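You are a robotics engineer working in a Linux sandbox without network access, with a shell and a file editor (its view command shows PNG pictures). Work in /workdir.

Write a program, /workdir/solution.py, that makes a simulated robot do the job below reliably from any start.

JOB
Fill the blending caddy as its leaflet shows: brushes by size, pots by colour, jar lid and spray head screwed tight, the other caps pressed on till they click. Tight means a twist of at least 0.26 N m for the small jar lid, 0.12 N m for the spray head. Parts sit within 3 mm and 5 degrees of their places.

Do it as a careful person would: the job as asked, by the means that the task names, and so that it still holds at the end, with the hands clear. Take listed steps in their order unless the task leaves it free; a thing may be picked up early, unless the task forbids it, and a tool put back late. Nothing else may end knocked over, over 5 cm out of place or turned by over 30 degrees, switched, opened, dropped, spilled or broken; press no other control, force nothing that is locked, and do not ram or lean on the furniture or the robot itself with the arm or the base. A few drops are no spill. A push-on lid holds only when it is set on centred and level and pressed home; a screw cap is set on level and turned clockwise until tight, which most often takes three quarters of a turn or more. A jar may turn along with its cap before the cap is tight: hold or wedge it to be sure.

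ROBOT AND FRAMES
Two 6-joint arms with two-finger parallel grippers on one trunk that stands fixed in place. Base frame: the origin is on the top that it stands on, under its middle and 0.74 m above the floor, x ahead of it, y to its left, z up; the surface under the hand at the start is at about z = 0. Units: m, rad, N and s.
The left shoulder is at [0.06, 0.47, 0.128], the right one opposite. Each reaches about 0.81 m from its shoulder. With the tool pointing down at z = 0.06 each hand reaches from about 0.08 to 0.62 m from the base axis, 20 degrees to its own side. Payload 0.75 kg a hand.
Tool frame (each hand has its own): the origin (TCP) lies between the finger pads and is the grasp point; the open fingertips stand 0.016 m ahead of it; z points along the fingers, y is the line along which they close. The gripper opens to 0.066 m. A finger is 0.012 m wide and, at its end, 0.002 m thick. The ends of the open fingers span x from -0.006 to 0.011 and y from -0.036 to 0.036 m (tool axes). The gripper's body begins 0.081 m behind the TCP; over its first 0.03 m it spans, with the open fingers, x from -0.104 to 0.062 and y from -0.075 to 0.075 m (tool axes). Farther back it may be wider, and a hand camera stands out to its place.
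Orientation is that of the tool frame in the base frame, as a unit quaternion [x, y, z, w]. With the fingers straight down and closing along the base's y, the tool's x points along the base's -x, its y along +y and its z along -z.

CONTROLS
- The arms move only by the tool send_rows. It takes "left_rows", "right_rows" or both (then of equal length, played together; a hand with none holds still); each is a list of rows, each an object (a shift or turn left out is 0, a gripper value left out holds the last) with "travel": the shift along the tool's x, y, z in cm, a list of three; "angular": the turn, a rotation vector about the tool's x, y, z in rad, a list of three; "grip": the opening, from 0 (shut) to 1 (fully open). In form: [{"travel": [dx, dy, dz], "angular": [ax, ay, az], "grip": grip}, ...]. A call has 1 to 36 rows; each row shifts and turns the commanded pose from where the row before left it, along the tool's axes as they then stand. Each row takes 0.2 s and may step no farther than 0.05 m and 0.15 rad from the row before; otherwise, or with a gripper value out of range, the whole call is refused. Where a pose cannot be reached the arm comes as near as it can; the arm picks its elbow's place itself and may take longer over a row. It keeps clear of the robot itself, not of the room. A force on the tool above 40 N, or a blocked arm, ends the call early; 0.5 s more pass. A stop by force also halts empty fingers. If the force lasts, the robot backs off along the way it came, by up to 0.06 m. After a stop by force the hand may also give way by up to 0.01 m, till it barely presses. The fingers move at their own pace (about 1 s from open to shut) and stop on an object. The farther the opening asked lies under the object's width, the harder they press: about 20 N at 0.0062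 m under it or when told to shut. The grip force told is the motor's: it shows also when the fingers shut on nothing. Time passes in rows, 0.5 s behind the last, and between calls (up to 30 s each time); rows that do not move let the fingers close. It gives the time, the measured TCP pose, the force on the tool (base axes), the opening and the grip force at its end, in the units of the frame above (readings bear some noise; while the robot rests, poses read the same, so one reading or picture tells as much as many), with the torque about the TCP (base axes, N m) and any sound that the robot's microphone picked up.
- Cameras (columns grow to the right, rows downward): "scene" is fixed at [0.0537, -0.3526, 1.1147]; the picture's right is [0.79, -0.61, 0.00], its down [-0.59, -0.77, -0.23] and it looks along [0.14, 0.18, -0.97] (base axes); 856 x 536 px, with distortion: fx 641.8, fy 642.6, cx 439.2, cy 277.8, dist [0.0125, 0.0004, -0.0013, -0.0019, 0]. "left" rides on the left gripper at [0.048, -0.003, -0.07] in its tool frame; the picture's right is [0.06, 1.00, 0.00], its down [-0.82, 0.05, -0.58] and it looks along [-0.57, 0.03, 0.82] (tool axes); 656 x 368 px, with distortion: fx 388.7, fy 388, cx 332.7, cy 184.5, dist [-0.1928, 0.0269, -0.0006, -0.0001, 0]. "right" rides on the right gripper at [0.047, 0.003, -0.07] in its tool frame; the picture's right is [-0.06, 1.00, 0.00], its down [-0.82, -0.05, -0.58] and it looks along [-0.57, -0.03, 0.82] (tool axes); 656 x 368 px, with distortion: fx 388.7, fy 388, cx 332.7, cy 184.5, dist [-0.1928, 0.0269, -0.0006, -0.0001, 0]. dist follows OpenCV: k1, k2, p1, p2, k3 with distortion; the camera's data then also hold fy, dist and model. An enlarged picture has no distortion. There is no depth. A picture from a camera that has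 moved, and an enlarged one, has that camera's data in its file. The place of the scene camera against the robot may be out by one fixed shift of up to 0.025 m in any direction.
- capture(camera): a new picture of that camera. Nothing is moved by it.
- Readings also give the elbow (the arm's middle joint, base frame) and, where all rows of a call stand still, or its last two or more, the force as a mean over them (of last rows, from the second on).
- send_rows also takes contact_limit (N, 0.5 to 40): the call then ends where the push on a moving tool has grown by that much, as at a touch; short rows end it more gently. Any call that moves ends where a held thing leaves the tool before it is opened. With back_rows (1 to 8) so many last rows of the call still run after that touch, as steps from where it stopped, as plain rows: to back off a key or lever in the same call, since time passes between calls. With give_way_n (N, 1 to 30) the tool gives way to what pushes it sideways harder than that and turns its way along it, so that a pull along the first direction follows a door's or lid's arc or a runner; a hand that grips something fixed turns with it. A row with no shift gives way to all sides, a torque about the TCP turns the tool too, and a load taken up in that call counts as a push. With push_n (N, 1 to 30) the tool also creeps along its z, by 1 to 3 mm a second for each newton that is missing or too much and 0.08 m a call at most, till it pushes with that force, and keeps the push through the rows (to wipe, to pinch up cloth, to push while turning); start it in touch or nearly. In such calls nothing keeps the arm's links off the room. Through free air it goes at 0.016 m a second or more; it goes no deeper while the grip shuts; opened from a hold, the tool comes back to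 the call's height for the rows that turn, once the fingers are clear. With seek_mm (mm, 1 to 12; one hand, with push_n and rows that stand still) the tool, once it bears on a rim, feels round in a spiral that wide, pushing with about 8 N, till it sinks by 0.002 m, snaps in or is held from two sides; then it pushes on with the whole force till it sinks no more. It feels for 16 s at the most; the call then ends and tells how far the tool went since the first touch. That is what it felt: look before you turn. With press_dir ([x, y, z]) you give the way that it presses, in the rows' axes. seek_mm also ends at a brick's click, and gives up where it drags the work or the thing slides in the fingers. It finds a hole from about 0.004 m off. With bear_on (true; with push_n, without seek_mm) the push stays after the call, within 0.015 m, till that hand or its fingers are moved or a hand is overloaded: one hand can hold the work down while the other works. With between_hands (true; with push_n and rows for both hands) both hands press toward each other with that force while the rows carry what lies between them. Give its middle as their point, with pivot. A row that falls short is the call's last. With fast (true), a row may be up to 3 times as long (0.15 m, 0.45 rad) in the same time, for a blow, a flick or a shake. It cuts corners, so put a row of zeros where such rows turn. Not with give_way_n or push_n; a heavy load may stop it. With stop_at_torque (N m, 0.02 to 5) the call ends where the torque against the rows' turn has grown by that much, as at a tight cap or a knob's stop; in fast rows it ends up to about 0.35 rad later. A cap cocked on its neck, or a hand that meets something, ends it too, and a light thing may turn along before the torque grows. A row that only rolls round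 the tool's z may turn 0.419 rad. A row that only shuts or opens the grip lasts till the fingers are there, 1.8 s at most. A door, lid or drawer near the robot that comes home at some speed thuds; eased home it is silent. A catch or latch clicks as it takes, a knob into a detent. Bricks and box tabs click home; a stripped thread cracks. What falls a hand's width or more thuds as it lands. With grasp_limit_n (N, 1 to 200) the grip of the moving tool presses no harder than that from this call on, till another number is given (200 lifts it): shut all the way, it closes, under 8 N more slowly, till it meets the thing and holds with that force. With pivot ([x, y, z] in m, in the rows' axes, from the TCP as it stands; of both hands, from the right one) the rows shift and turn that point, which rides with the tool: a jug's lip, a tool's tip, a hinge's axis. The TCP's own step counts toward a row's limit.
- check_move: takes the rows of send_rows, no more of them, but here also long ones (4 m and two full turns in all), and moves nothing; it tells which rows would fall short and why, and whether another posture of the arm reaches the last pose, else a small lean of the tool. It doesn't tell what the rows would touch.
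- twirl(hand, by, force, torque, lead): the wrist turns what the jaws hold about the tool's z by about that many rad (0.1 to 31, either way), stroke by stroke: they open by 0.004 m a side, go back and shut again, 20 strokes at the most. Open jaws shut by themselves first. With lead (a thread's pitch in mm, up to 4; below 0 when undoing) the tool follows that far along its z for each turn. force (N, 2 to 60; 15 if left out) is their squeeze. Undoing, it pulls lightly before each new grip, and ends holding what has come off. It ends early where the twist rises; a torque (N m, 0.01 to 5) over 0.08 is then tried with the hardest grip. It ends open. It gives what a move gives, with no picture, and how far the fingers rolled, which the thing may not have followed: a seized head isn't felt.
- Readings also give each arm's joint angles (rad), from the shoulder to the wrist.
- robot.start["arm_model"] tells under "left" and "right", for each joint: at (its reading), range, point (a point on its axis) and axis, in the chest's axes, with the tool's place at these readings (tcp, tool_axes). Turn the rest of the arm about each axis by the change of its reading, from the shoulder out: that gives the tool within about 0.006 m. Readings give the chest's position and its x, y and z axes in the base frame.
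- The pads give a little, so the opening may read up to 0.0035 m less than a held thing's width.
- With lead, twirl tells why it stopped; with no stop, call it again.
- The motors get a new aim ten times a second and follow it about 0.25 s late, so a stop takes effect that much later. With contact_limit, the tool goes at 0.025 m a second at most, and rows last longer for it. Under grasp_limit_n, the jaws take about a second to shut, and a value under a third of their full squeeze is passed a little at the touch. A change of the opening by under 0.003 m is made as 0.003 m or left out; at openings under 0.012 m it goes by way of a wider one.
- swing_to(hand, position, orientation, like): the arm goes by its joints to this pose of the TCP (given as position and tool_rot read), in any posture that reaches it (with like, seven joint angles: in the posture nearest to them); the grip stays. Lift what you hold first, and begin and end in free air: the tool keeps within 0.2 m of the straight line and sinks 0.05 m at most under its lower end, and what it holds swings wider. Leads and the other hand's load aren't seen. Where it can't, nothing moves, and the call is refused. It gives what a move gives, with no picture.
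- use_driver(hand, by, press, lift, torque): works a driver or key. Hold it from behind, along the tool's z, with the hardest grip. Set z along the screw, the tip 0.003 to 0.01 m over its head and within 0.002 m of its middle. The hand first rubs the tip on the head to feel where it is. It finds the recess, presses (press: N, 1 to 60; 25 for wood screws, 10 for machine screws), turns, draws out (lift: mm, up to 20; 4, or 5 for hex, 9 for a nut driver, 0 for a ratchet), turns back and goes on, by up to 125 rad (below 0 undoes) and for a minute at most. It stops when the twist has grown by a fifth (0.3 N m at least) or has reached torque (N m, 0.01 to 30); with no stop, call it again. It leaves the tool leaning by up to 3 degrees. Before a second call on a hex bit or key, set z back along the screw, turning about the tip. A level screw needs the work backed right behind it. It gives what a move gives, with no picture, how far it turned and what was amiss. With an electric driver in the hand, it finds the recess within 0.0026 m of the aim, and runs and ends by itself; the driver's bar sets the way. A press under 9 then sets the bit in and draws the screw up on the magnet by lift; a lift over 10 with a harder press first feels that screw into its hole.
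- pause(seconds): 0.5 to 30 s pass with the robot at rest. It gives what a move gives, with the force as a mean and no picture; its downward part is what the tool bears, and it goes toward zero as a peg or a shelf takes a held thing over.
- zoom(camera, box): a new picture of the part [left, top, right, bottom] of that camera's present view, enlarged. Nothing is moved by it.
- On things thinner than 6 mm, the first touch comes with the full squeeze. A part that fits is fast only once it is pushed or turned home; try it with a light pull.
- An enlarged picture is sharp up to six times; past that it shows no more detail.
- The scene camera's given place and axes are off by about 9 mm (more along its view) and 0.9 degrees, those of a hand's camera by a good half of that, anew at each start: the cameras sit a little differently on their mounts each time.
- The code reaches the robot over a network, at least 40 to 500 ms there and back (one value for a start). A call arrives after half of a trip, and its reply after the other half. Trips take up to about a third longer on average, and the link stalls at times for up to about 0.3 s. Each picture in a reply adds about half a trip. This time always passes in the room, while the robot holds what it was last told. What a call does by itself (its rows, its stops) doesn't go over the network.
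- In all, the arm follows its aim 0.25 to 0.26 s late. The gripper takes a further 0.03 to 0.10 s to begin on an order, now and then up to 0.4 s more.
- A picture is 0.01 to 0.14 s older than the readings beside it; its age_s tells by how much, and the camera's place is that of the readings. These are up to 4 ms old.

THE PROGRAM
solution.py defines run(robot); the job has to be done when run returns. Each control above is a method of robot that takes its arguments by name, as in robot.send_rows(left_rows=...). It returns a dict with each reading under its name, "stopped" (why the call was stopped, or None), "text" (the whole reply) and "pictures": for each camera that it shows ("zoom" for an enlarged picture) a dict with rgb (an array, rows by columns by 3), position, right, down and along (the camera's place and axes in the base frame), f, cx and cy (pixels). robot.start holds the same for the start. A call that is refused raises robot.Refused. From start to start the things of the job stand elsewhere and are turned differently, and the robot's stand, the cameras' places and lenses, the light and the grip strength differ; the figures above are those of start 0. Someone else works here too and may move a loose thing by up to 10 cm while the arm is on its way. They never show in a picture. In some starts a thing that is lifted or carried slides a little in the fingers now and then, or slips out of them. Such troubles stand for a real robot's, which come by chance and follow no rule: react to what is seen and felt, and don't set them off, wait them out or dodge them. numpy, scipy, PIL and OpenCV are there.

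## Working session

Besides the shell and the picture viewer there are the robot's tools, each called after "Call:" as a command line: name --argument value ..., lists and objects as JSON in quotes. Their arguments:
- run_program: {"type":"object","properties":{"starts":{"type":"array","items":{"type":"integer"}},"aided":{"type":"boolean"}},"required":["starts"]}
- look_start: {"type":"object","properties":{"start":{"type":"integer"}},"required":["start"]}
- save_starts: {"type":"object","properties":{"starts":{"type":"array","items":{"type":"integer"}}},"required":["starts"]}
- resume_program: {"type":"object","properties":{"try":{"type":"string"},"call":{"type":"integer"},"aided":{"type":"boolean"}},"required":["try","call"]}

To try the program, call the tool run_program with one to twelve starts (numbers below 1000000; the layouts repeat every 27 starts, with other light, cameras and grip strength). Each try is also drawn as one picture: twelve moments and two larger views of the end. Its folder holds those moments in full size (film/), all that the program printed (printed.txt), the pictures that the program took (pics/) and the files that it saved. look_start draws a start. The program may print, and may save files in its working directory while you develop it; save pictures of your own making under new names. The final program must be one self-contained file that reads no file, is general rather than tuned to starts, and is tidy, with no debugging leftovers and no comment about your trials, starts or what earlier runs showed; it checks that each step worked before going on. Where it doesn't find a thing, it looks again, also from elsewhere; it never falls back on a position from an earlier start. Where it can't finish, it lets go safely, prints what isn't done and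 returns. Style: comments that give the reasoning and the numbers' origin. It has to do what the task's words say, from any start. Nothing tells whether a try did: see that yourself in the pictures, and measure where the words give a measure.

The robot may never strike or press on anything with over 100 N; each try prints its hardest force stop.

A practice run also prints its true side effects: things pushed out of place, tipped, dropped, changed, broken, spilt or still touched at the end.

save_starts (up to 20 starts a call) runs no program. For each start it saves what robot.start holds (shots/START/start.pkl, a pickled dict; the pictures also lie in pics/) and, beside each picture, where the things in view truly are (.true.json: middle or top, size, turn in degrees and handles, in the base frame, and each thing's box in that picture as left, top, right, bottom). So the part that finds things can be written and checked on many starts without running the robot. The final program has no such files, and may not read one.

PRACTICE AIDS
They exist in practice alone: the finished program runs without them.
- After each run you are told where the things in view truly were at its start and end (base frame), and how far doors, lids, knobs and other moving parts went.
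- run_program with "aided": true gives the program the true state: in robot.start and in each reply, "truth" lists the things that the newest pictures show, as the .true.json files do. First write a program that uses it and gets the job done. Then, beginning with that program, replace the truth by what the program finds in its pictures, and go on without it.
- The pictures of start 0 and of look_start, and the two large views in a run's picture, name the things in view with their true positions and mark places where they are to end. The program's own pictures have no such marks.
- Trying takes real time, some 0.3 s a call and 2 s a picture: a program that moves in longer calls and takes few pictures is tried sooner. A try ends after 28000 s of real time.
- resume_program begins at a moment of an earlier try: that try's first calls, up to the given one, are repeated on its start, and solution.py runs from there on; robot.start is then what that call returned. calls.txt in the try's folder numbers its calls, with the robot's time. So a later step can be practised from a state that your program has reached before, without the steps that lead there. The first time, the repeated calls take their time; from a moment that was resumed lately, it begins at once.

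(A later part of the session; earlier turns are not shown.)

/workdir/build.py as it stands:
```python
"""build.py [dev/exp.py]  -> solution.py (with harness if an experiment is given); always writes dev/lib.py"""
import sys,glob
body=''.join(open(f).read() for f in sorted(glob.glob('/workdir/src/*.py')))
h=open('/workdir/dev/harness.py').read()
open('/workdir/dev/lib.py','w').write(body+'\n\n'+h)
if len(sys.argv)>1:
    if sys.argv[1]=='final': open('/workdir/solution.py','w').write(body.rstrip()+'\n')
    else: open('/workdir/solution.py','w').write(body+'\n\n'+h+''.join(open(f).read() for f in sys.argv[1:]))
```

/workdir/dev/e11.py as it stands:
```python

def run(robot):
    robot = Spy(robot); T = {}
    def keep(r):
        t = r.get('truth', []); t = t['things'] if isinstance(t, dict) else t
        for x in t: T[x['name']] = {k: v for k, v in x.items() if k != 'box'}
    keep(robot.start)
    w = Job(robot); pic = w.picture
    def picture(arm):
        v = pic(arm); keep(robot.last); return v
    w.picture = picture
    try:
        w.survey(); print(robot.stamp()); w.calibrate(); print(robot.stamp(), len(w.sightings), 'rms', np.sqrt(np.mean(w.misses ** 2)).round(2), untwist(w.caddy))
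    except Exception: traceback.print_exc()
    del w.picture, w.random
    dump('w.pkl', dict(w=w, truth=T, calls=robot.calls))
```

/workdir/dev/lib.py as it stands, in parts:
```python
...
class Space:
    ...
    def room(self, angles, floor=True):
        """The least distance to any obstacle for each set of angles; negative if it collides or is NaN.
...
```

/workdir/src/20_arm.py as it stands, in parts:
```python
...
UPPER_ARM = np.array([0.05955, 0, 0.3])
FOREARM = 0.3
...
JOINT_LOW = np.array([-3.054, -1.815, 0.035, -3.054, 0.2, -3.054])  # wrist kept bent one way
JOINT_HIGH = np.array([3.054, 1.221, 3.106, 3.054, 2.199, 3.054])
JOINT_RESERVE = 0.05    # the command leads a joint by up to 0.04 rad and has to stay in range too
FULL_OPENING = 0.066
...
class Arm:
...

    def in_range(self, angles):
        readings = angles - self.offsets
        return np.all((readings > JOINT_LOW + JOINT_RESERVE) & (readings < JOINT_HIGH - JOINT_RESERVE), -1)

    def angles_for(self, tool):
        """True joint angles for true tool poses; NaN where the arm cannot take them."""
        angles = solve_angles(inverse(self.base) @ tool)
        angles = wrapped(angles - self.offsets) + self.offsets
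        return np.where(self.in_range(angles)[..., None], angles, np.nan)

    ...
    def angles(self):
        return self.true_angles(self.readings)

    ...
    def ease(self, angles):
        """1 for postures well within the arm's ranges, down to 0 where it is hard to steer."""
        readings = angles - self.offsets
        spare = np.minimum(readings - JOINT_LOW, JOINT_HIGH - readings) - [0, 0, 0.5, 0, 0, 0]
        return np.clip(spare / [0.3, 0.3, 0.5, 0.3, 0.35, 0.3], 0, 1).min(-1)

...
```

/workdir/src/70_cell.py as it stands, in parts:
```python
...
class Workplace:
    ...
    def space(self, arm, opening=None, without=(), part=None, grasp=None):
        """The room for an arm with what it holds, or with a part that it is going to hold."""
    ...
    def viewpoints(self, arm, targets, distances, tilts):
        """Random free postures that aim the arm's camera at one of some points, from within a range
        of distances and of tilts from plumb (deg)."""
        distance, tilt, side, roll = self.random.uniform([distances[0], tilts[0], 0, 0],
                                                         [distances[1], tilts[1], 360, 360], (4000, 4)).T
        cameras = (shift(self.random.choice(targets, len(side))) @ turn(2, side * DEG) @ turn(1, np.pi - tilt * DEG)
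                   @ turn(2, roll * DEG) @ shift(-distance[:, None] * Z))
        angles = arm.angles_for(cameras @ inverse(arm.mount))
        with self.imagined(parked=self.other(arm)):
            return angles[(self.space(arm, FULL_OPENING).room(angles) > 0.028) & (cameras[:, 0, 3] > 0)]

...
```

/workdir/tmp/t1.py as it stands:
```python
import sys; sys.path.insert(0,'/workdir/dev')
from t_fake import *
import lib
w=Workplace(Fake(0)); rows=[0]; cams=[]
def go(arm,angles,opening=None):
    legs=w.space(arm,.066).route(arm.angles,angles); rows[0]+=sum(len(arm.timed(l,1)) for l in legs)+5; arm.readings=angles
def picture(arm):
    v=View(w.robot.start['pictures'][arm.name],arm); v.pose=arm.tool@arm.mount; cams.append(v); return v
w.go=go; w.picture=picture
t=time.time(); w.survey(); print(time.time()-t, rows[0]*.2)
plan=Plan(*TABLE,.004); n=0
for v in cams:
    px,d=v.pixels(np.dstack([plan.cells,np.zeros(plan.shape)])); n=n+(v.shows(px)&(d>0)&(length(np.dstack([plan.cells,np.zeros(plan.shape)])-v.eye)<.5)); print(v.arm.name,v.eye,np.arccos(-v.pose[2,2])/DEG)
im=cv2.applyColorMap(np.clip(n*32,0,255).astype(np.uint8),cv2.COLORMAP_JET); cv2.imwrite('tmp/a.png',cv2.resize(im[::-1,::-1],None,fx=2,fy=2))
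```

View /workdir/runs/043_start13/film.png

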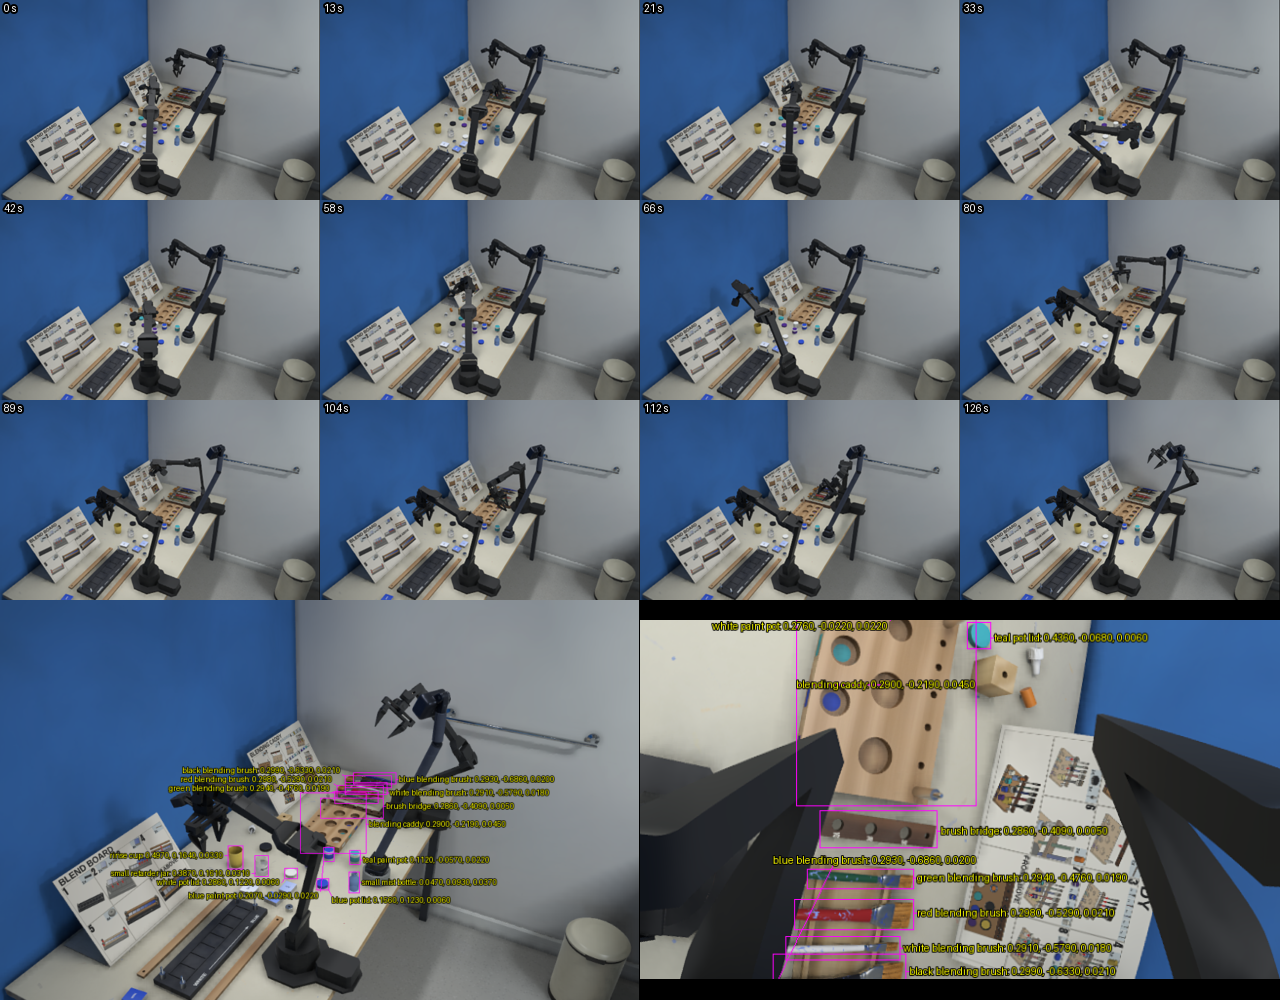

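```bash
cd /workdir; python3 - <<'E'
p='src/20_arm.py'; s=open(p).read()
old=s[s.index("    def in_range(self, angles):"):s.index("    def angles_for(self, tool):")]
new='''    def in_range(self, angles):
        """Within the joints' ranges, with the wrist off the waist's axis, which it cannot be steered across."""
        readings, shoulder = angles - self.offsets, angles[..., 1]
        out = UPPER_ARM[0] * np.cos(shoulder) + UPPER_ARM[2] * np.sin(shoulder) + FOREARM * np.sin(shoulder + angles[..., 2])
        return np.all((readings > JOINT_LOW + JOINT_RESERVE) & (readings < JOINT_HIGH - JOINT_RESERVE), -1) & (out > 0.08)

'''
s=s.replace(old,new); open(p,'w').write(s)
p='src/70_cell.py'; s=open(p).read()
s=s.replace("""            return angles[(self.space(arm, FULL_OPENING).room(angles) > 0.028) & (cameras[:, 0, 3] > 0)]""","""            free = self.space(arm, FULL_OPENING).room(angles) > 0.028
        return angles[free & (arm.ease(angles) > 0.3) & (cameras[:, 0, 3] > 0)]""")
open(p,'w').write(s)
E
python3 tmp/t1.py | head -1; sed -i "s/print(robot.stamp()); w.calibrate/w.calibrate/" dev/e11.py; python3 build.py dev/e11.py
```

```text
0.45216941833496094 101.60000000000001
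```

Call:
run_program --starts '[13,14,15,16,17,18,19,20,21,22,23,24]' --aided true

```text
start 13: the program ran to its end; ended at 197 s after 89 calls; force stops 0; side effects: none; picture: runs/044_start13/film.png
truly, at the start (base frame, m): blending caddy middle [0.29, -0.219, 0.045], turned -88.0 degrees; white paint pot middle [0.276, -0.022, 0.022], turned -92.0 degrees; teal paint pot middle [0.112, -0.057, 0.022], turned -110.0 degrees; blue paint pot middle [0.207, -0.029, 0.022], turned -64.0 degrees; purple paint pot middle [0.247, 0.051, 0.022], turned -78.0 degrees; small mist bottle middle [0.047, 0.093, 0.037], turned -120.0 degrees; small retarder jar middle [0.387, 0.161, 0.031], turned -80.0 degrees; rinse cup middle [0.497, 0.164, 0.033], turned 20.0 degrees; brush bridge middle [0.286, -0.409, 0.005], turned 1.0 degrees; white blending brush middle [0.291, -0.579, 0.018], turned 89.0 degrees; green blending brush middle [0.294, -0.476, 0.019], turned 89.0 degrees; blue blending brush middle [0.293, -0.686, 0.02], turned 89.0 degrees; red blending brush middle [0.298, -0.529, 0.021], turned 89.0 degrees; black blending brush middle [0.299, -0.633, 0.021], turned 89.0 degrees; white pot lid middle [0.286, 0.122, 0.006], turned -86.0 degrees; teal pot lid middle [0.436, -0.068, 0.006], turned -71.0 degrees
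truly, at the end (base frame, m): blending caddy middle [0.29, -0.219, 0.045], turned -88.0 degrees; white paint pot middle [0.276, -0.022, 0.022], turned -92.0 degrees; teal paint pot middle [0.112, -0.057, 0.022], turned -110.0 degrees; blue paint pot middle [0.207, -0.029, 0.022], turned -64.0 degrees; small mist bottle middle [0.047, 0.093, 0.037], turned -120.0 degrees; small retarder jar middle [0.387, 0.161, 0.031], turned -80.0 degrees; rinse cup middle [0.497, 0.164, 0.033], turned 20.0 degrees; brush bridge middle [0.286, -0.409, 0.005], turned 1.0 degrees; white blending brush middle [0.291, -0.579, 0.018], turned 89.0 degrees; green blending brush middle [0.294, -0.476, 0.019], turned 89.0 degrees; blue blending brush middle [0.293, -0.686, 0.02], turned 89.0 degrees; red blending brush middle [0.298, -0.529, 0.021], turned 89.0 degrees; black blending brush middle [0.299, -0.633, 0.021], turned 89.0 degrees; white pot lid middle [0.286, 0.122, 0.006], turned -86.0 degrees; teal pot lid middle [0.436, -0.068, 0.006], turned -71.0 degrees; blue pot lid middle [0.156, 0.123, 0.006], turned 128.0 degrees
[c89 p42 sim 197 real 208 wait 177] 27 rms 0.7 [ 0.      0.     -1.534   0.2913 -0.2199  0.    ]

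start 14: the program ran to its end; ended at 214 s after 93 calls; force stops 0; side effects: none; picture: runs/044_start14/film.png
truly, at the start (base frame, m): blending caddy middle [0.306, -0.169, 0.045], turned -93.0 degrees; white paint pot middle [0.284, 0.021, 0.022], turned -108.0 degrees; teal paint pot middle [0.085, -0.022, 0.022], turned -96.0 degrees; blue paint pot middle [0.077, -0.119, 0.022], turned 99.0 degrees; purple paint pot middle [0.249, 0.091, 0.022], turned -94.0 degrees; small mist bottle middle [0.572, 0.145, 0.037], turned -17.0 degrees; small retarder jar middle [0.355, 0.15, 0.031], turned -92.0 degrees; rinse cup middle [0.558, 0.02, 0.033], turned 83.0 degrees; brush bridge middle [0.351, -0.361, 0.005], turned -2.0 degrees; white blending brush middle [0.306, -0.527, 0.018], turned 96.0 degrees; green blending brush middle [0.297, -0.424, 0.019], turned 96.0 degrees; blue blending brush middle [0.319, -0.633, 0.02], turned 96.0 degrees; red blending brush middle [0.307, -0.476, 0.021], turned 96.0 degrees; black blending brush middle [0.32, -0.58, 0.021], turned 96.0 degrees; white pot lid middle [0.275, 0.174, 0.006], turned -85.0 degrees; teal pot lid middle [0.357, 0.02, 0.006], turned -90.0 degrees
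truly, at the end (base frame, m): blending caddy middle [0.306, -0.169, 0.045], turned -93.0 degrees; white paint pot middle [0.284, 0.021, 0.022], turned -108.0 degrees; teal paint pot middle [0.085, -0.022, 0.022], turned -96.0 degrees; blue paint pot middle [0.077, -0.119, 0.022], turned 99.0 degrees; purple paint pot middle [0.249, 0.091, 0.022], turned -94.0 degrees; small mist bottle middle [0.572, 0.145, 0.037], turned -17.0 degrees; small retarder jar middle [0.355, 0.15, 0.031], turned -92.0 degrees; rinse cup middle [0.558, 0.02, 0.033], turned 83.0 degrees; brush bridge middle [0.351, -0.361, 0.005], turned -2.0 degrees; white blending brush middle [0.306, -0.527, 0.018], turned 96.0 degrees; green blending brush middle [0.297, -0.424, 0.019], turned 96.0 degrees; blue blending brush middle [0.319, -0.633, 0.02], turned 96.0 degrees; red blending brush middle [0.307, -0.476, 0.021], turned 96.0 degrees; black blending brush middle [0.32, -0.58, 0.021], turned 96.0 degrees; white pot lid middle [0.275, 0.174, 0.006], turned -85.0 degrees; teal pot lid middle [0.357, 0.02, 0.006], turned -90.0 degrees
[c93 p42 sim 214 real 205 wait 177] 28 rms 0.52 [-0.     -0.     -1.6167  0.3072 -0.1676  0.    ]

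start 15: the program ran to its end; ended at 179 s after 91 calls; force stops 0; side effects: none; picture: runs/044_start15/film.png
truly, at the start (base frame, m): blending caddy middle [0.297, -0.176, 0.045], turned -90.0 degrees; white paint pot middle [0.268, 0.03, 0.022], turned -88.0 degrees; teal paint pot middle [0.213, 0.101, 0.022], turned -63.0 degrees; blue paint pot middle [0.085, -0.053, 0.022], turned -81.0 degrees; purple paint pot middle [0.291, 0.11, 0.022], turned -114.0 degrees; small mist bottle middle [0.164, 0.265, 0.037], turned 115.0 degrees; small retarder jar middle [0.395, 0.216, 0.031], turned -159.0 degrees; rinse cup middle [0.489, 0.199, 0.033], turned 126.0 degrees; brush bridge middle [0.345, -0.355, 0.005], turned 0.0 degrees; white blending brush middle [0.358, -0.521, 0.018], turned 102.0 degrees; green blending brush middle [0.338, -0.42, 0.019], turned 102.0 degrees; blue blending brush middle [0.383, -0.625, 0.02], turned 102.0 degrees; red blending brush middle [0.353, -0.471, 0.021], turned 102.0 degrees; black blending brush middle [0.377, -0.572, 0.021], turned 102.0 degrees; white pot lid middle [0.297, 0.181, 0.006], turned -69.0 degrees; teal pot lid middle [0.383, 0.021, 0.006], turned 22.0 degrees
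truly, at the end (base frame, m): blending caddy middle [0.297, -0.176, 0.045], turned -90.0 degrees; white paint pot middle [0.268, 0.03, 0.022], turned -88.0 degrees; teal paint pot middle [0.213, 0.101, 0.022], turned -63.0 degrees; blue paint pot middle [0.085, -0.053, 0.022], turned -81.0 degrees; purple paint pot middle [0.291, 0.11, 0.022], turned -114.0 degrees; small mist bottle middle [0.164, 0.265, 0.037], turned 115.0 degrees; rinse cup middle [0.489, 0.199, 0.033], turned 126.0 degrees; brush bridge middle [0.345, -0.355, 0.005], turned 0.0 degrees; white blending brush middle [0.358, -0.521, 0.018], turned 102.0 degrees; green blending brush middle [0.338, -0.42, 0.019], turned 102.0 degrees; blue blending brush middle [0.383, -0.625, 0.02], turned 102.0 degrees; red blending brush middle [0.353, -0.471, 0.021], turned 102.0 degrees; black blending brush middle [0.377, -0.572, 0.021], turned 102.0 degrees; white pot lid middle [0.297, 0.181, 0.006], turned -69.0 degrees; teal pot lid middle [0.383, 0.021, 0.006], turned 22.0 degrees; blue pot lid middle [0.083, 0.109, 0.006], turned -123.0 degrees
[c91 p42 sim 178 real 179 wait 153] 27 rms 0.71 [-0.     -0.     -1.5709  0.3005 -0.175   0.    ]

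start 16: the program ran to its end; ended at 203 s after 93 calls; force stops 0; side effects: none; picture: runs/044_start16/film.png
truly, at the start (base frame, m): blending caddy middle [0.271, -0.12, 0.045], turned -93.0 degrees; white paint pot middle [0.284, 0.066, 0.022], turned -90.0 degrees; teal paint pot middle [0.201, 0.092, 0.022], turned 84.0 degrees; blue paint pot middle [0.093, 0.083, 0.022], turned -157.0 degrees; purple paint pot middle [0.296, 0.151, 0.022], turned 5.0 degrees; small mist bottle middle [0.573, 0.018, 0.037], turned -138.0 degrees; small retarder jar middle [0.359, 0.218, 0.031], turned -80.0 degrees; rinse cup middle [0.58, -0.063, 0.033], turned 142.0 degrees; brush bridge middle [0.335, -0.313, 0.005], turned -4.0 degrees; white blending brush middle [0.315, -0.475, 0.018], turned 89.0 degrees; green blending brush middle [0.318, -0.372, 0.019], turned 89.0 degrees; blue blending brush middle [0.316, -0.582, 0.02], turned 89.0 degrees; red blending brush middle [0.322, -0.426, 0.021], turned 89.0 degrees; black blending brush middle [0.322, -0.53, 0.021], turned 89.0 degrees; white pot lid middle [0.239, 0.221, 0.006], turned 29.0 degrees; teal pot lid middle [0.356, 0.072, 0.006], turned -95.0 degrees
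truly, at the end (base frame, m): blending caddy middle [0.271, -0.12, 0.045], turned -93.0 degrees; white paint pot middle [0.284, 0.066, 0.022], turned -90.0 degrees; teal paint pot middle [0.201, 0.092, 0.022], turned 84.0 degrees; blue paint pot middle [0.093, 0.083, 0.022], turned -157.0 degrees; purple paint pot middle [0.296, 0.151, 0.022], turned 5.0 degrees; small mist bottle middle [0.573, 0.018, 0.037], turned -138.0 degrees; small retarder jar middle [0.359, 0.218, 0.031], turned -80.0 degrees; rinse cup middle [0.58, -0.063, 0.033], turned 142.0 degrees; brush bridge middle [0.335, -0.313, 0.005], turned -4.0 degrees; white blending brush middle [0.315, -0.475, 0.018], turned 89.0 degrees; green blending brush middle [0.318, -0.372, 0.019], turned 89.0 degrees; blue blending brush middle [0.316, -0.582, 0.02], turned 89.0 degrees; red blending brush middle [0.322, -0.426, 0.021], turned 89.0 degrees; black blending brush middle [0.322, -0.53, 0.021], turned 89.0 degrees; white pot lid middle [0.239, 0.221, 0.006], turned 29.0 degrees; teal pot lid middle [0.356, 0.072, 0.006], turned -95.0 degrees
[c93 p42 sim 202 real 180 wait 159] 28 rms 0.51 [-0.     -0.     -1.6135  0.2738 -0.1192  0.    ]

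start 17: the program ran to its end; ended at 185 s after 92 calls; force stops 0; side effects: none; picture: runs/044_start17/film.png
truly, at the start (base frame, m): blending caddy middle [0.304, -0.175, 0.045], turned -89.0 degrees; white paint pot middle [0.269, 0.031, 0.022], turned -96.0 degrees; teal paint pot middle [0.115, 0.078, 0.022], turned -104.0 degrees; blue paint pot middle [0.205, 0.038, 0.022], turned -81.0 degrees; purple paint pot middle [0.258, 0.105, 0.022], turned -85.0 degrees; small mist bottle middle [0.137, 0.231, 0.037], turned 115.0 degrees; small retarder jar middle [0.459, 0.168, 0.031], turned -65.0 degrees; rinse cup middle [0.087, -0.06, 0.033], turned -7.0 degrees; brush bridge middle [0.345, -0.355, 0.005], turned 0.0 degrees; white blending brush middle [0.319, -0.523, 0.018], turned 99.0 degrees; green blending brush middle [0.304, -0.421, 0.019], turned 99.0 degrees; blue blending brush middle [0.339, -0.628, 0.02], turned 99.0 degrees; red blending brush middle [0.317, -0.473, 0.021], turned 99.0 degrees; black blending brush middle [0.336, -0.575, 0.021], turned 99.0 degrees; white pot lid middle [0.343, 0.196, 0.006], turned -106.0 degrees; teal pot lid middle [0.357, 0.02, 0.006], turned -90.0 degrees
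truly, at the end (base frame, m): blending caddy middle [0.304, -0.175, 0.045], turned -89.0 degrees; white paint pot middle [0.269, 0.031, 0.022], turned -96.0 degrees; teal paint pot middle [0.115, 0.078, 0.022], turned -104.0 degrees; blue paint pot middle [0.205, 0.038, 0.022], turned -81.0 degrees; small mist bottle middle [0.137, 0.231, 0.037], turned 115.0 degrees; small retarder jar middle [0.459, 0.168, 0.031], turned -65.0 degrees; rinse cup middle [0.087, -0.06, 0.033], turned -7.0 degrees; brush bridge middle [0.345, -0.355, 0.005], turned 0.0 degrees; white blending brush middle [0.319, -0.523, 0.018], turned 99.0 degrees; green blending brush middle [0.304, -0.421, 0.019], turned 99.0 degrees; blue blending brush middle [0.339, -0.628, 0.02], turned 99.0 degrees; red blending brush middle [0.317, -0.473, 0.021], turned 99.0 degrees; black blending brush middle [0.336, -0.575, 0.021], turned 99.0 degrees; white pot lid middle [0.343, 0.196, 0.006], turned -106.0 degrees; teal pot lid middle [0.357, 0.02, 0.006], turned -90.0 degrees; blue pot lid middle [0.186, 0.114, 0.006], turned -162.0 degrees
[c92 p42 sim 185 real 166 wait 146] 28 rms 0.84 [ 0.      0.     -1.5424  0.3055 -0.1716  0.    ]

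start 18: the program ran to its end; ended at 197 s after 91 calls; force stops 0; side effects: none; picture: runs/044_start18/film.png
truly, at the start (base frame, m): blending caddy middle [0.297, -0.214, 0.045], turned -91.0 degrees; white paint pot middle [0.274, -0.032, 0.022], turned -89.0 degrees; teal paint pot middle [0.109, 0.028, 0.022], turned -140.0 degrees; blue paint pot middle [0.055, -0.195, 0.022], turned -30.0 degrees; purple paint pot middle [0.239, 0.044, 0.022], turned -86.0 degrees; small mist bottle middle [0.441, -0.199, 0.037], turned -97.0 degrees; small retarder jar middle [0.444, 0.135, 0.031], turned -79.0 degrees; rinse cup middle [0.559, 0.005, 0.033], turned 102.0 degrees; brush bridge middle [0.345, -0.405, 0.005], turned 0.0 degrees; white blending brush middle [0.296, -0.561, 0.018], turned 88.0 degrees; green blending brush middle [0.301, -0.458, 0.019], turned 88.0 degrees; blue blending brush middle [0.294, -0.668, 0.02], turned 88.0 degrees; red blending brush middle [0.303, -0.511, 0.021], turned 88.0 degrees; black blending brush middle [0.302, -0.615, 0.021], turned 88.0 degrees; white pot lid middle [0.265, 0.138, 0.006], turned -88.0 degrees; teal pot lid middle [0.354, -0.026, 0.006], turned -99.0 degrees
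truly, at the end (base frame, m): blending caddy middle [0.297, -0.214, 0.045], turned -91.0 degrees; white paint pot middle [0.274, -0.032, 0.022], turned -89.0 degrees; teal paint pot middle [0.109, 0.028, 0.022], turned -140.0 degrees; blue paint pot middle [0.055, -0.195, 0.022], turned -30.0 degrees; purple paint pot middle [0.239, 0.044, 0.022], turned -86.0 degrees; small mist bottle middle [0.441, -0.199, 0.037], turned -97.0 degrees; small retarder jar middle [0.444, 0.135, 0.031], turned -79.0 degrees; rinse cup middle [0.559, 0.005, 0.033], turned 102.0 degrees; brush bridge middle [0.345, -0.405, 0.005], turned 0.0 degrees; white blending brush middle [0.296, -0.561, 0.018], turned 88.0 degrees; green blending brush middle [0.301, -0.458, 0.019], turned 88.0 degrees; blue blending brush middle [0.294, -0.668, 0.02], turned 88.0 degrees; red blending brush middle [0.303, -0.511, 0.021], turned 88.0 degrees; black blending brush middle [0.302, -0.615, 0.021], turned 88.0 degrees; white pot lid middle [0.265, 0.138, 0.006], turned -88.0 degrees; teal pot lid middle [0.354, -0.026, 0.006], turned -99.0 degrees
[c91 p42 sim 196 real 200 wait 174] 29 rms 0.46 [-0.     -0.     -1.5905  0.2933 -0.2144  0.    ]

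start 19: the program ran to its end; ended at 192 s after 92 calls; force stops 0; side effects: none; picture: runs/044_start19/film.png
truly, at the start (base frame, m): blending caddy middle [0.295, -0.22, 0.045], turned -90.0 degrees; white paint pot middle [0.269, -0.024, 0.022], turned -86.0 degrees; teal paint pot middle [0.083, -0.102, 0.022], turned 5.0 degrees; blue paint pot middle [0.18, -0.028, 0.022], turned -113.0 degrees; purple paint pot middle [0.292, 0.037, 0.022], turned -88.0 degrees; small mist bottle middle [0.538, 0.07, 0.037], turned -86.0 degrees; small retarder jar middle [0.406, 0.142, 0.031], turned -79.0 degrees; rinse cup middle [0.127, 0.05, 0.033], turned 81.0 degrees; brush bridge middle [0.345, -0.405, 0.005], turned 0.0 degrees; white blending brush middle [0.298, -0.564, 0.018], turned 90.0 degrees; green blending brush middle [0.298, -0.461, 0.019], turned 90.0 degrees; blue blending brush middle [0.301, -0.671, 0.02], turned 90.0 degrees; red blending brush middle [0.303, -0.514, 0.021], turned 90.0 degrees; black blending brush middle [0.306, -0.618, 0.021], turned 90.0 degrees; white pot lid middle [0.245, 0.111, 0.006], turned -126.0 degrees; teal pot lid middle [0.334, -0.031, 0.006], turned -83.0 degrees
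truly, at the end (base frame, m): blending caddy middle [0.295, -0.22, 0.045], turned -90.0 degrees; white paint pot middle [0.269, -0.024, 0.022], turned -86.0 degrees; teal paint pot middle [0.083, -0.102, 0.022], turned 5.0 degrees; blue paint pot middle [0.18, -0.028, 0.022], turned -113.0 degrees; purple paint pot middle [0.292, 0.037, 0.022], turned -88.0 degrees; small mist bottle middle [0.538, 0.07, 0.037], turned -86.0 degrees; small retarder jar middle [0.406, 0.142, 0.031], turned -79.0 degrees; rinse cup middle [0.127, 0.05, 0.033], turned 81.0 degrees; brush bridge middle [0.345, -0.405, 0.005], turned 0.0 degrees; white blending brush middle [0.298, -0.564, 0.018], turned 90.0 degrees; green blending brush middle [0.298, -0.461, 0.019], turned 90.0 degrees; blue blending brush middle [0.301, -0.671, 0.02], turned 90.0 degrees; red blending brush middle [0.303, -0.514, 0.021], turned 90.0 degrees; black blending brush middle [0.306, -0.618, 0.021], turned 90.0 degrees; white pot lid middle [0.245, 0.111, 0.006], turned -126.0 degrees; teal pot lid middle [0.334, -0.031, 0.006], turned -83.0 degrees
[c92 p42 sim 192 real 176 wait 154] 27 rms 0.82 [ 0.      0.     -1.5629  0.2965 -0.217   0.    ]

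start 20: the program ran to its end; ended at 204 s after 91 calls; force stops 0; side effects: none; picture: runs/044_start20/film.png
truly, at the start (base frame, m): blending caddy middle [0.295, -0.22, 0.045], turned -90.0 degrees; white paint pot middle [0.288, -0.03, 0.022], turned -162.0 degrees; teal paint pot middle [0.099, 0.027, 0.022], turned -125.0 degrees; blue paint pot middle [0.101, -0.118, 0.022], turned -105.0 degrees; purple paint pot middle [0.224, 0.029, 0.022], turned -107.0 degrees; small mist bottle middle [0.577, 0.199, 0.037], turned 101.0 degrees; small retarder jar middle [0.356, 0.153, 0.031], turned 27.0 degrees; rinse cup middle [0.479, 0.113, 0.033], turned -25.0 degrees; brush bridge middle [0.345, -0.405, 0.005], turned 0.0 degrees; white blending brush middle [0.298, -0.557, 0.018], turned 90.0 degrees; green blending brush middle [0.299, -0.454, 0.019], turned 90.0 degrees; blue blending brush middle [0.301, -0.664, 0.02], turned 90.0 degrees; red blending brush middle [0.303, -0.507, 0.021], turned 90.0 degrees; black blending brush middle [0.306, -0.611, 0.021], turned 90.0 degrees; white pot lid middle [0.269, 0.102, 0.006], turned -80.0 degrees; teal pot lid middle [0.378, 0.003, 0.006], turned -90.0 degrees
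truly, at the end (base frame, m): blending caddy middle [0.295, -0.22, 0.045], turned -90.0 degrees; white paint pot middle [0.288, -0.03, 0.022], turned -162.0 degrees; blue paint pot middle [0.101, -0.118, 0.022], turned -105.0 degrees; purple paint pot middle [0.224, 0.029, 0.022], turned -107.0 degrees; small mist bottle middle [0.577, 0.199, 0.037], turned 101.0 degrees; small retarder jar middle [0.356, 0.153, 0.031], turned 27.0 degrees; rinse cup middle [0.479, 0.113, 0.033], turned -25.0 degrees; brush bridge middle [0.345, -0.405, 0.005], turned 0.0 degrees; white blending brush middle [0.298, -0.557, 0.018], turned 90.0 degrees; green blending brush middle [0.299, -0.454, 0.019], turned 90.0 degrees; blue blending brush middle [0.301, -0.664, 0.02], turned 90.0 degrees; red blending brush middle [0.303, -0.507, 0.021], turned 90.0 degrees; black blending brush middle [0.306, -0.611, 0.021], turned 90.0 degrees; white pot lid middle [0.269, 0.102, 0.006], turned -80.0 degrees; teal pot lid middle [0.378, 0.003, 0.006], turned -90.0 degrees; blue pot lid middle [0.2, 0.111, 0.006], turned -62.0 degrees
[c91 p42 sim 204 real 200 wait 177] 26 rms 0.56 [-0.     -0.     -1.5716  0.2927 -0.2179  0.    ]

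start 21: the program ran to its end; ended at 209 s after 89 calls; force stops 0; side effects: none; picture: runs/044_start21/film.png
truly, at the start (base frame, m): blending caddy middle [0.283, -0.17, 0.045], turned -85.0 degrees; white paint pot middle [0.274, 0.032, 0.022], turned -87.0 degrees; teal paint pot middle [0.097, -0.002, 0.022], turned -152.0 degrees; blue paint pot middle [0.17, 0.043, 0.022], turned -98.0 degrees; purple paint pot middle [0.218, 0.111, 0.022], turned -111.0 degrees; small mist bottle middle [0.457, 0.25, 0.037], turned 134.0 degrees; small retarder jar middle [0.369, 0.197, 0.031], turned 179.0 degrees; rinse cup middle [0.593, 0.1, 0.033], turned 2.0 degrees; brush bridge middle [0.345, -0.355, 0.005], turned 0.0 degrees; white blending brush middle [0.341, -0.511, 0.018], turned 94.0 degrees; green blending brush middle [0.335, -0.409, 0.019], turned 94.0 degrees; blue blending brush middle [0.351, -0.618, 0.02], turned 94.0 degrees; red blending brush middle [0.344, -0.461, 0.021], turned 94.0 degrees; black blending brush middle [0.353, -0.565, 0.021], turned 94.0 degrees; white pot lid middle [0.294, 0.159, 0.006], turned -76.0 degrees; teal pot lid middle [0.355, 0.032, 0.006], turned -94.0 degrees
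truly, at the end (base frame, m): blending caddy middle [0.283, -0.17, 0.045], turned -85.0 degrees; white paint pot middle [0.274, 0.032, 0.022], turned -87.0 degrees; teal paint pot middle [0.097, -0.002, 0.022], turned -152.0 degrees; blue paint pot middle [0.17, 0.043, 0.022], turned -98.0 degrees; small mist bottle middle [0.457, 0.25, 0.037], turned 134.0 degrees; small retarder jar middle [0.369, 0.197, 0.031], turned 179.0 degrees; rinse cup middle [0.593, 0.1, 0.033], turned 2.0 degrees; brush bridge middle [0.345, -0.355, 0.005], turned 0.0 degrees; white blending brush middle [0.341, -0.511, 0.018], turned 94.0 degrees; green blending brush middle [0.335, -0.409, 0.019], turned 94.0 degrees; blue blending brush middle [0.351, -0.618, 0.02], turned 94.0 degrees; red blending brush middle [0.344, -0.461, 0.021], turned 94.0 degrees; black blending brush middle [0.353, -0.565, 0.021], turned 94.0 degrees; white pot lid middle [0.294, 0.159, 0.006], turned -76.0 degrees; teal pot lid middle [0.355, 0.032, 0.006], turned -94.0 degrees; blue pot lid middle [0.177, 0.236, 0.006], turned 179.0 degrees
[c89 p42 sim 208 real 198 wait 176] 25 rms 0.65 [ 0.      0.     -1.4722  0.2853 -0.165   0.    ]

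start 22: the program ran to its end; ended at 205 s after 92 calls; force stops 0; side effects: none; picture: runs/044_start22/film.png
truly, at the start (base frame, m): blending caddy middle [0.295, -0.17, 0.045], turned -90.0 degrees; white paint pot middle [0.22, 0.024, 0.022], turned 86.0 degrees; teal paint pot middle [0.206, 0.113, 0.022], turned -13.0 degrees; blue paint pot middle [0.062, -0.111, 0.022], turned -15.0 degrees; purple paint pot middle [0.283, 0.079, 0.022], turned 100.0 degrees; small mist bottle middle [0.575, -0.035, 0.037], turned 126.0 degrees; small retarder jar middle [0.377, 0.174, 0.031], turned -64.0 degrees; rinse cup middle [0.604, -0.125, 0.033], turned -11.0 degrees; brush bridge middle [0.348, -0.355, 0.005], turned 3.0 degrees; white blending brush middle [0.317, -0.52, 0.018], turned 88.0 degrees; green blending brush middle [0.323, -0.418, 0.019], turned 88.0 degrees; blue blending brush middle [0.316, -0.627, 0.02], turned 88.0 degrees; red blending brush middle [0.325, -0.471, 0.021], turned 88.0 degrees; black blending brush middle [0.323, -0.575, 0.021], turned 88.0 degrees; white pot lid middle [0.282, 0.187, 0.006], turned -88.0 degrees; teal pot lid middle [0.464, -0.003, 0.006], turned -104.0 degrees
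truly, at the end (base frame, m): blending caddy middle [0.295, -0.17, 0.045], turned -90.0 degrees; white paint pot middle [0.22, 0.024, 0.022], turned 86.0 degrees; teal paint pot middle [0.206, 0.113, 0.022], turned -13.0 degrees; blue paint pot middle [0.062, -0.111, 0.022], turned -15.0 degrees; purple paint pot middle [0.283, 0.079, 0.022], turned 100.0 degrees; small mist bottle middle [0.575, -0.035, 0.037], turned 126.0 degrees; small retarder jar middle [0.377, 0.174, 0.031], turned -64.0 degrees; rinse cup middle [0.604, -0.125, 0.033], turned -11.0 degrees; brush bridge middle [0.348, -0.355, 0.005], turned 3.0 degrees; white blending brush middle [0.317, -0.52, 0.018], turned 88.0 degrees; green blending brush middle [0.323, -0.418, 0.019], turned 88.0 degrees; blue blending brush middle [0.316, -0.627, 0.02], turned 88.0 degrees; red blending brush middle [0.325, -0.471, 0.021], turned 88.0 degrees; black blending brush middle [0.323, -0.575, 0.021], turned 88.0 degrees; white pot lid middle [0.282, 0.187, 0.006], turned -88.0 degrees; teal pot lid middle [0.464, -0.003, 0.006], turned -104.0 degrees
[c92 p42 sim 204 real 179 wait 156] 26 rms 0.53 [ 0.      0.     -1.5702  0.2887 -0.1706  0.    ]

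start 23: the program ran to its end; ended at 185 s after 90 calls; force stops 0; side effects: none; picture: runs/044_start23/film.png
truly, at the start (base frame, m): blending caddy middle [0.295, -0.27, 0.045], turned -90.0 degrees; white paint pot middle [0.227, -0.086, 0.022], turned -96.0 degrees; teal paint pot middle [0.175, -0.014, 0.022], turned -127.0 degrees; blue paint pot middle [0.056, -0.123, 0.022], turned -136.0 degrees; purple paint pot middle [0.288, -0.005, 0.022], turned -91.0 degrees; small mist bottle middle [0.541, -0.104, 0.037], turned -96.0 degrees; small retarder jar middle [0.39, 0.087, 0.031], turned -105.0 degrees; rinse cup middle [0.552, -0.241, 0.033], turned 151.0 degrees; brush bridge middle [0.334, -0.469, 0.005], turned 0.0 degrees; white blending brush middle [0.316, -0.628, 0.018], turned 91.0 degrees; green blending brush middle [0.315, -0.525, 0.019], turned 91.0 degrees; blue blending brush middle [0.321, -0.735, 0.02], turned 91.0 degrees; red blending brush middle [0.32, -0.578, 0.021], turned 91.0 degrees; black blending brush middle [0.325, -0.682, 0.021], turned 91.0 degrees; white pot lid middle [0.304, 0.089, 0.006], turned -86.0 degrees; teal pot lid middle [0.375, -0.085, 0.006], turned -97.0 degrees
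truly, at the end (base frame, m): blending caddy middle [0.295, -0.27, 0.045], turned -90.0 degrees; white paint pot middle [0.227, -0.086, 0.022], turned -96.0 degrees; teal paint pot middle [0.175, -0.014, 0.022], turned -127.0 degrees; blue paint pot middle [0.056, -0.123, 0.022], turned -136.0 degrees; purple paint pot middle [0.288, -0.005, 0.022], turned -91.0 degrees; small mist bottle middle [0.541, -0.104, 0.037], turned -96.0 degrees; small retarder jar middle [0.39, 0.087, 0.031], turned -105.0 degrees; rinse cup middle [0.552, -0.241, 0.033], turned 151.0 degrees; brush bridge middle [0.334, -0.469, 0.005], turned 0.0 degrees; white blending brush middle [0.316, -0.628, 0.018], turned 91.0 degrees; green blending brush middle [0.315, -0.525, 0.019], turned 91.0 degrees; blue blending brush middle [0.321, -0.735, 0.02], turned 91.0 degrees; red blending brush middle [0.32, -0.578, 0.021], turned 91.0 degrees; black blending brush middle [0.325, -0.682, 0.021], turned 91.0 degrees; white pot lid middle [0.304, 0.089, 0.006], turned -86.0 degrees; teal pot lid middle [0.375, -0.085, 0.006], turned -97.0 degrees
[c90 p42 sim 185 real 180 wait 155] 26 rms 0.49 [-0.     -0.     -1.5752  0.294  -0.2713  0.    ]

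start 24: the program ran to its end; ended at 186 s after 91 calls; force stops 0; side effects: none; picture: runs/044_start24/film.png
truly, at the start (base frame, m): blending caddy middle [0.272, -0.17, 0.045], turned 93.0 degrees; white paint pot middle [0.294, 0.021, 0.022], turned -82.0 degrees; teal paint pot middle [0.089, 0.033, 0.022], turned -95.0 degrees; blue paint pot middle [0.07, -0.065, 0.022], turned 121.0 degrees; purple paint pot middle [0.185, 0.034, 0.022], turned -89.0 degrees; small mist bottle middle [0.496, 0.242, 0.037], turned 2.0 degrees; small retarder jar middle [0.435, 0.138, 0.031], turned -71.0 degrees; rinse cup middle [0.61, 0.015, 0.033], turned 90.0 degrees; brush bridge middle [0.334, -0.356, 0.005], turned 0.0 degrees; white blending brush middle [0.349, -0.52, 0.018], turned 87.0 degrees; green blending brush middle [0.357, -0.418, 0.019], turned 87.0 degrees; blue blending brush middle [0.346, -0.627, 0.02], turned 87.0 degrees; red blending brush middle [0.358, -0.471, 0.021], turned 87.0 degrees; black blending brush middle [0.355, -0.575, 0.021], turned 87.0 degrees; white pot lid middle [0.323, 0.19, 0.006], turned -65.0 degrees; teal pot lid middle [0.419, 0.003, 0.006], turned -106.0 degrees
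truly, at the end (base frame, m): blending caddy middle [0.272, -0.17, 0.045], turned 93.0 degrees; white paint pot middle [0.294, 0.021, 0.022], turned -82.0 degrees; teal paint pot middle [0.089, 0.033, 0.022], turned -95.0 degrees; blue paint pot middle [0.07, -0.065, 0.022], turned 121.0 degrees; purple paint pot middle [0.185, 0.034, 0.022], turned -89.0 degrees; small mist bottle middle [0.496, 0.242, 0.037], turned 2.0 degrees; small retarder jar middle [0.435, 0.138, 0.031], turned -71.0 degrees; rinse cup middle [0.61, 0.015, 0.033], turned 90.0 degrees; brush bridge middle [0.334, -0.356, 0.005], turned 0.0 degrees; white blending brush middle [0.349, -0.52, 0.018], turned 87.0 degrees; green blending brush middle [0.357, -0.418, 0.019], turned 87.0 degrees; blue blending brush middle [0.346, -0.627, 0.02], turned 87.0 degrees; red blending brush middle [0.358, -0.471, 0.021], turned 87.0 degrees; black blending brush middle [0.355, -0.575, 0.021], turned 87.0 degrees; white pot lid middle [0.323, 0.19, 0.006], turned -65.0 degrees; teal pot lid middle [0.419, 0.003, 0.006], turned -106.0 degrees
[c91 p42 sim 185 real 186 wait 162] 28 rms 0.65 [ 0.      0.      1.6318  0.2734 -0.1687  0.    ]
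```

Call:
run_program --starts '[25,26,27]' --aided true

```text
start 25: the program ran to its end; ended at 189 s after 92 calls; force stops 0; side effects: none; picture: runs/045_start25/film.png
truly, at the start (base frame, m): blending caddy middle [0.295, -0.12, 0.045], turned -90.0 degrees; white paint pot middle [0.14, -0.031, 0.022], turned 23.0 degrees; teal paint pot middle [0.056, 0.089, 0.022], turned 160.0 degrees; blue paint pot middle [0.141, 0.085, 0.022], turned -98.0 degrees; purple paint pot middle [0.221, 0.108, 0.022], turned 170.0 degrees; small mist bottle middle [0.559, 0.152, 0.037], turned -12.0 degrees; small retarder jar middle [0.352, 0.212, 0.031], turned -75.0 degrees; rinse cup middle [0.537, 0.28, 0.033], turned -119.0 degrees; brush bridge middle [0.345, -0.308, 0.005], turned 0.0 degrees; white blending brush middle [0.292, -0.468, 0.018], turned 83.0 degrees; green blending brush middle [0.305, -0.366, 0.019], turned 83.0 degrees; blue blending brush middle [0.282, -0.574, 0.02], turned 83.0 degrees; red blending brush middle [0.304, -0.419, 0.021], turned 83.0 degrees; black blending brush middle [0.294, -0.522, 0.021], turned 83.0 degrees; white pot lid middle [0.257, 0.183, 0.006], turned 51.0 degrees; teal pot lid middle [0.314, 0.074, 0.006], turned 161.0 degrees
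truly, at the end (base frame, m): blending caddy middle [0.295, -0.12, 0.045], turned -90.0 degrees; white paint pot middle [0.14, -0.031, 0.022], turned 23.0 degrees; teal paint pot middle [0.056, 0.089, 0.022], turned 160.0 degrees; blue paint pot middle [0.141, 0.085, 0.022], turned -98.0 degrees; purple paint pot middle [0.221, 0.108, 0.022], turned 170.0 degrees; small mist bottle middle [0.559, 0.152, 0.037], turned -12.0 degrees; small retarder jar middle [0.352, 0.212, 0.031], turned -75.0 degrees; rinse cup middle [0.537, 0.28, 0.033], turned -119.0 degrees; brush bridge middle [0.345, -0.308, 0.005], turned 0.0 degrees; white blending brush middle [0.292, -0.468, 0.018], turned 83.0 degrees; green blending brush middle [0.305, -0.366, 0.019], turned 83.0 degrees; blue blending brush middle [0.282, -0.574, 0.02], turned 83.0 degrees; red blending brush middle [0.304, -0.419, 0.021], turned 83.0 degrees; black blending brush middle [0.294, -0.522, 0.021], turned 83.0 degrees; white pot lid middle [0.257, 0.183, 0.006], turned 51.0 degrees; teal pot lid middle [0.314, 0.074, 0.006], turned 161.0 degrees
[c92 p42 sim 188 real 139 wait 123] 27 rms 0.89 [ 0.      0.     -1.57    0.2954 -0.1175  0.    ]

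start 26: the program ran to its end; ended at 219 s after 91 calls; force stops 0; side effects: none; picture: runs/045_start26/film.png
truly, at the start (base frame, m): blending caddy middle [0.212, -0.233, 0.045], turned -176.0 degrees; white paint pot middle [0.297, -0.072, 0.022], turned 102.0 degrees; teal paint pot middle [0.164, 0.046, 0.022], turned 170.0 degrees; blue paint pot middle [0.235, -0.079, 0.022], turned 11.0 degrees; purple paint pot middle [0.25, 0.005, 0.022], turned 127.0 degrees; small mist bottle middle [0.566, -0.094, 0.037], turned 159.0 degrees; small retarder jar middle [0.469, 0.161, 0.031], turned -37.0 degrees; rinse cup middle [0.508, 0.034, 0.033], turned -8.0 degrees; brush bridge middle [0.316, -0.405, 0.005], turned -6.0 degrees; white blending brush middle [0.318, -0.574, 0.018], turned 90.0 degrees; green blending brush middle [0.319, -0.471, 0.019], turned 90.0 degrees; blue blending brush middle [0.322, -0.681, 0.02], turned 90.0 degrees; red blending brush middle [0.324, -0.524, 0.021], turned 90.0 degrees; black blending brush middle [0.327, -0.628, 0.021], turned 90.0 degrees; white pot lid middle [0.241, 0.091, 0.006], turned -94.0 degrees; teal pot lid middle [0.364, -0.034, 0.006], turned -94.0 degrees
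truly, at the end (base frame, m): blending caddy middle [0.212, -0.233, 0.045], turned -176.0 degrees; white paint pot middle [0.297, -0.072, 0.022], turned 102.0 degrees; teal paint pot middle [0.164, 0.046, 0.022], turned 170.0 degrees; blue paint pot middle [0.235, -0.079, 0.022], turned 11.0 degrees; purple paint pot middle [0.25, 0.005, 0.022], turned 127.0 degrees; small mist bottle middle [0.566, -0.094, 0.037], turned 159.0 degrees; small retarder jar middle [0.469, 0.161, 0.031], turned -37.0 degrees; rinse cup middle [0.508, 0.034, 0.033], turned -8.0 degrees; brush bridge middle [0.316, -0.405, 0.005], turned -6.0 degrees; white blending brush middle [0.318, -0.574, 0.018], turned 90.0 degrees; green blending brush middle [0.319, -0.471, 0.019], turned 90.0 degrees; blue blending brush middle [0.322, -0.681, 0.02], turned 90.0 degrees; red blending brush middle [0.324, -0.524, 0.021], turned 90.0 degrees; black blending brush middle [0.327, -0.628, 0.021], turned 90.0 degrees; white pot lid middle [0.241, 0.091, 0.006], turned -94.0 degrees; teal pot lid middle [0.364, -0.034, 0.006], turned -94.0 degrees
[c91 p42 sim 218 real 148 wait 133] 27 rms 0.63 [-0.     -0.     -3.0643  0.2132 -0.2323  0.    ]

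start 27: the program ran to its end; ended at 222 s after 92 calls; force stops 0; side effects: none; picture: runs/045_start27/film.png
truly, at the start (base frame, m): blending caddy middle [0.295, -0.17, 0.045], turned -90.0 degrees; white paint pot middle [0.265, 0.032, 0.022], turned -83.0 degrees; teal paint pot middle [0.208, 0.104, 0.022], turned -146.0 degrees; blue paint pot middle [0.17, 0.043, 0.022], turned -89.0 degrees; purple paint pot middle [0.282, 0.102, 0.022], turned -91.0 degrees; small mist bottle middle [0.459, 0.052, 0.037], turned -173.0 degrees; small retarder jar middle [0.407, 0.203, 0.031], turned -96.0 degrees; rinse cup middle [0.477, -0.259, 0.033], turned -83.0 degrees; brush bridge middle [0.345, -0.355, 0.005], turned 0.0 degrees; white blending brush middle [0.343, -0.514, 0.018], turned 88.0 degrees; green blending brush middle [0.348, -0.411, 0.019], turned 88.0 degrees; blue blending brush middle [0.341, -0.621, 0.02], turned 88.0 degrees; red blending brush middle [0.351, -0.465, 0.021], turned 88.0 degrees; black blending brush middle [0.349, -0.569, 0.021], turned 88.0 degrees; white pot lid middle [0.309, 0.18, 0.006], turned -82.0 degrees; teal pot lid middle [0.357, 0.02, 0.006], turned -90.0 degrees
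truly, at the end (base frame, m): blending caddy middle [0.295, -0.17, 0.045], turned -90.0 degrees; white paint pot middle [0.265, 0.032, 0.022], turned -83.0 degrees; teal paint pot middle [0.208, 0.104, 0.022], turned -146.0 degrees; blue paint pot middle [0.17, 0.043, 0.022], turned -89.0 degrees; purple paint pot middle [0.282, 0.102, 0.022], turned -91.0 degrees; small mist bottle middle [0.459, 0.052, 0.037], turned -173.0 degrees; small retarder jar middle [0.407, 0.203, 0.031], turned -96.0 degrees; rinse cup middle [0.477, -0.259, 0.033], turned -83.0 degrees; brush bridge middle [0.345, -0.355, 0.005], turned 0.0 degrees; white blending brush middle [0.343, -0.514, 0.018], turned 88.0 degrees; green blending brush middle [0.348, -0.411, 0.019], turned 88.0 degrees; blue blending brush middle [0.341, -0.621, 0.02], turned 88.0 degrees; red blending brush middle [0.351, -0.465, 0.021], turned 88.0 degrees; black blending brush middle [0.349, -0.569, 0.021], turned 88.0 degrees; white pot lid middle [0.309, 0.18, 0.006], turned -82.0 degrees; teal pot lid middle [0.357, 0.02, 0.006], turned -90.0 degrees
[c92 p42 sim 222 real 150 wait 136] 25 rms 0.52 [-0.     -0.     -1.5714  0.2951 -0.1684  0.    ]
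```

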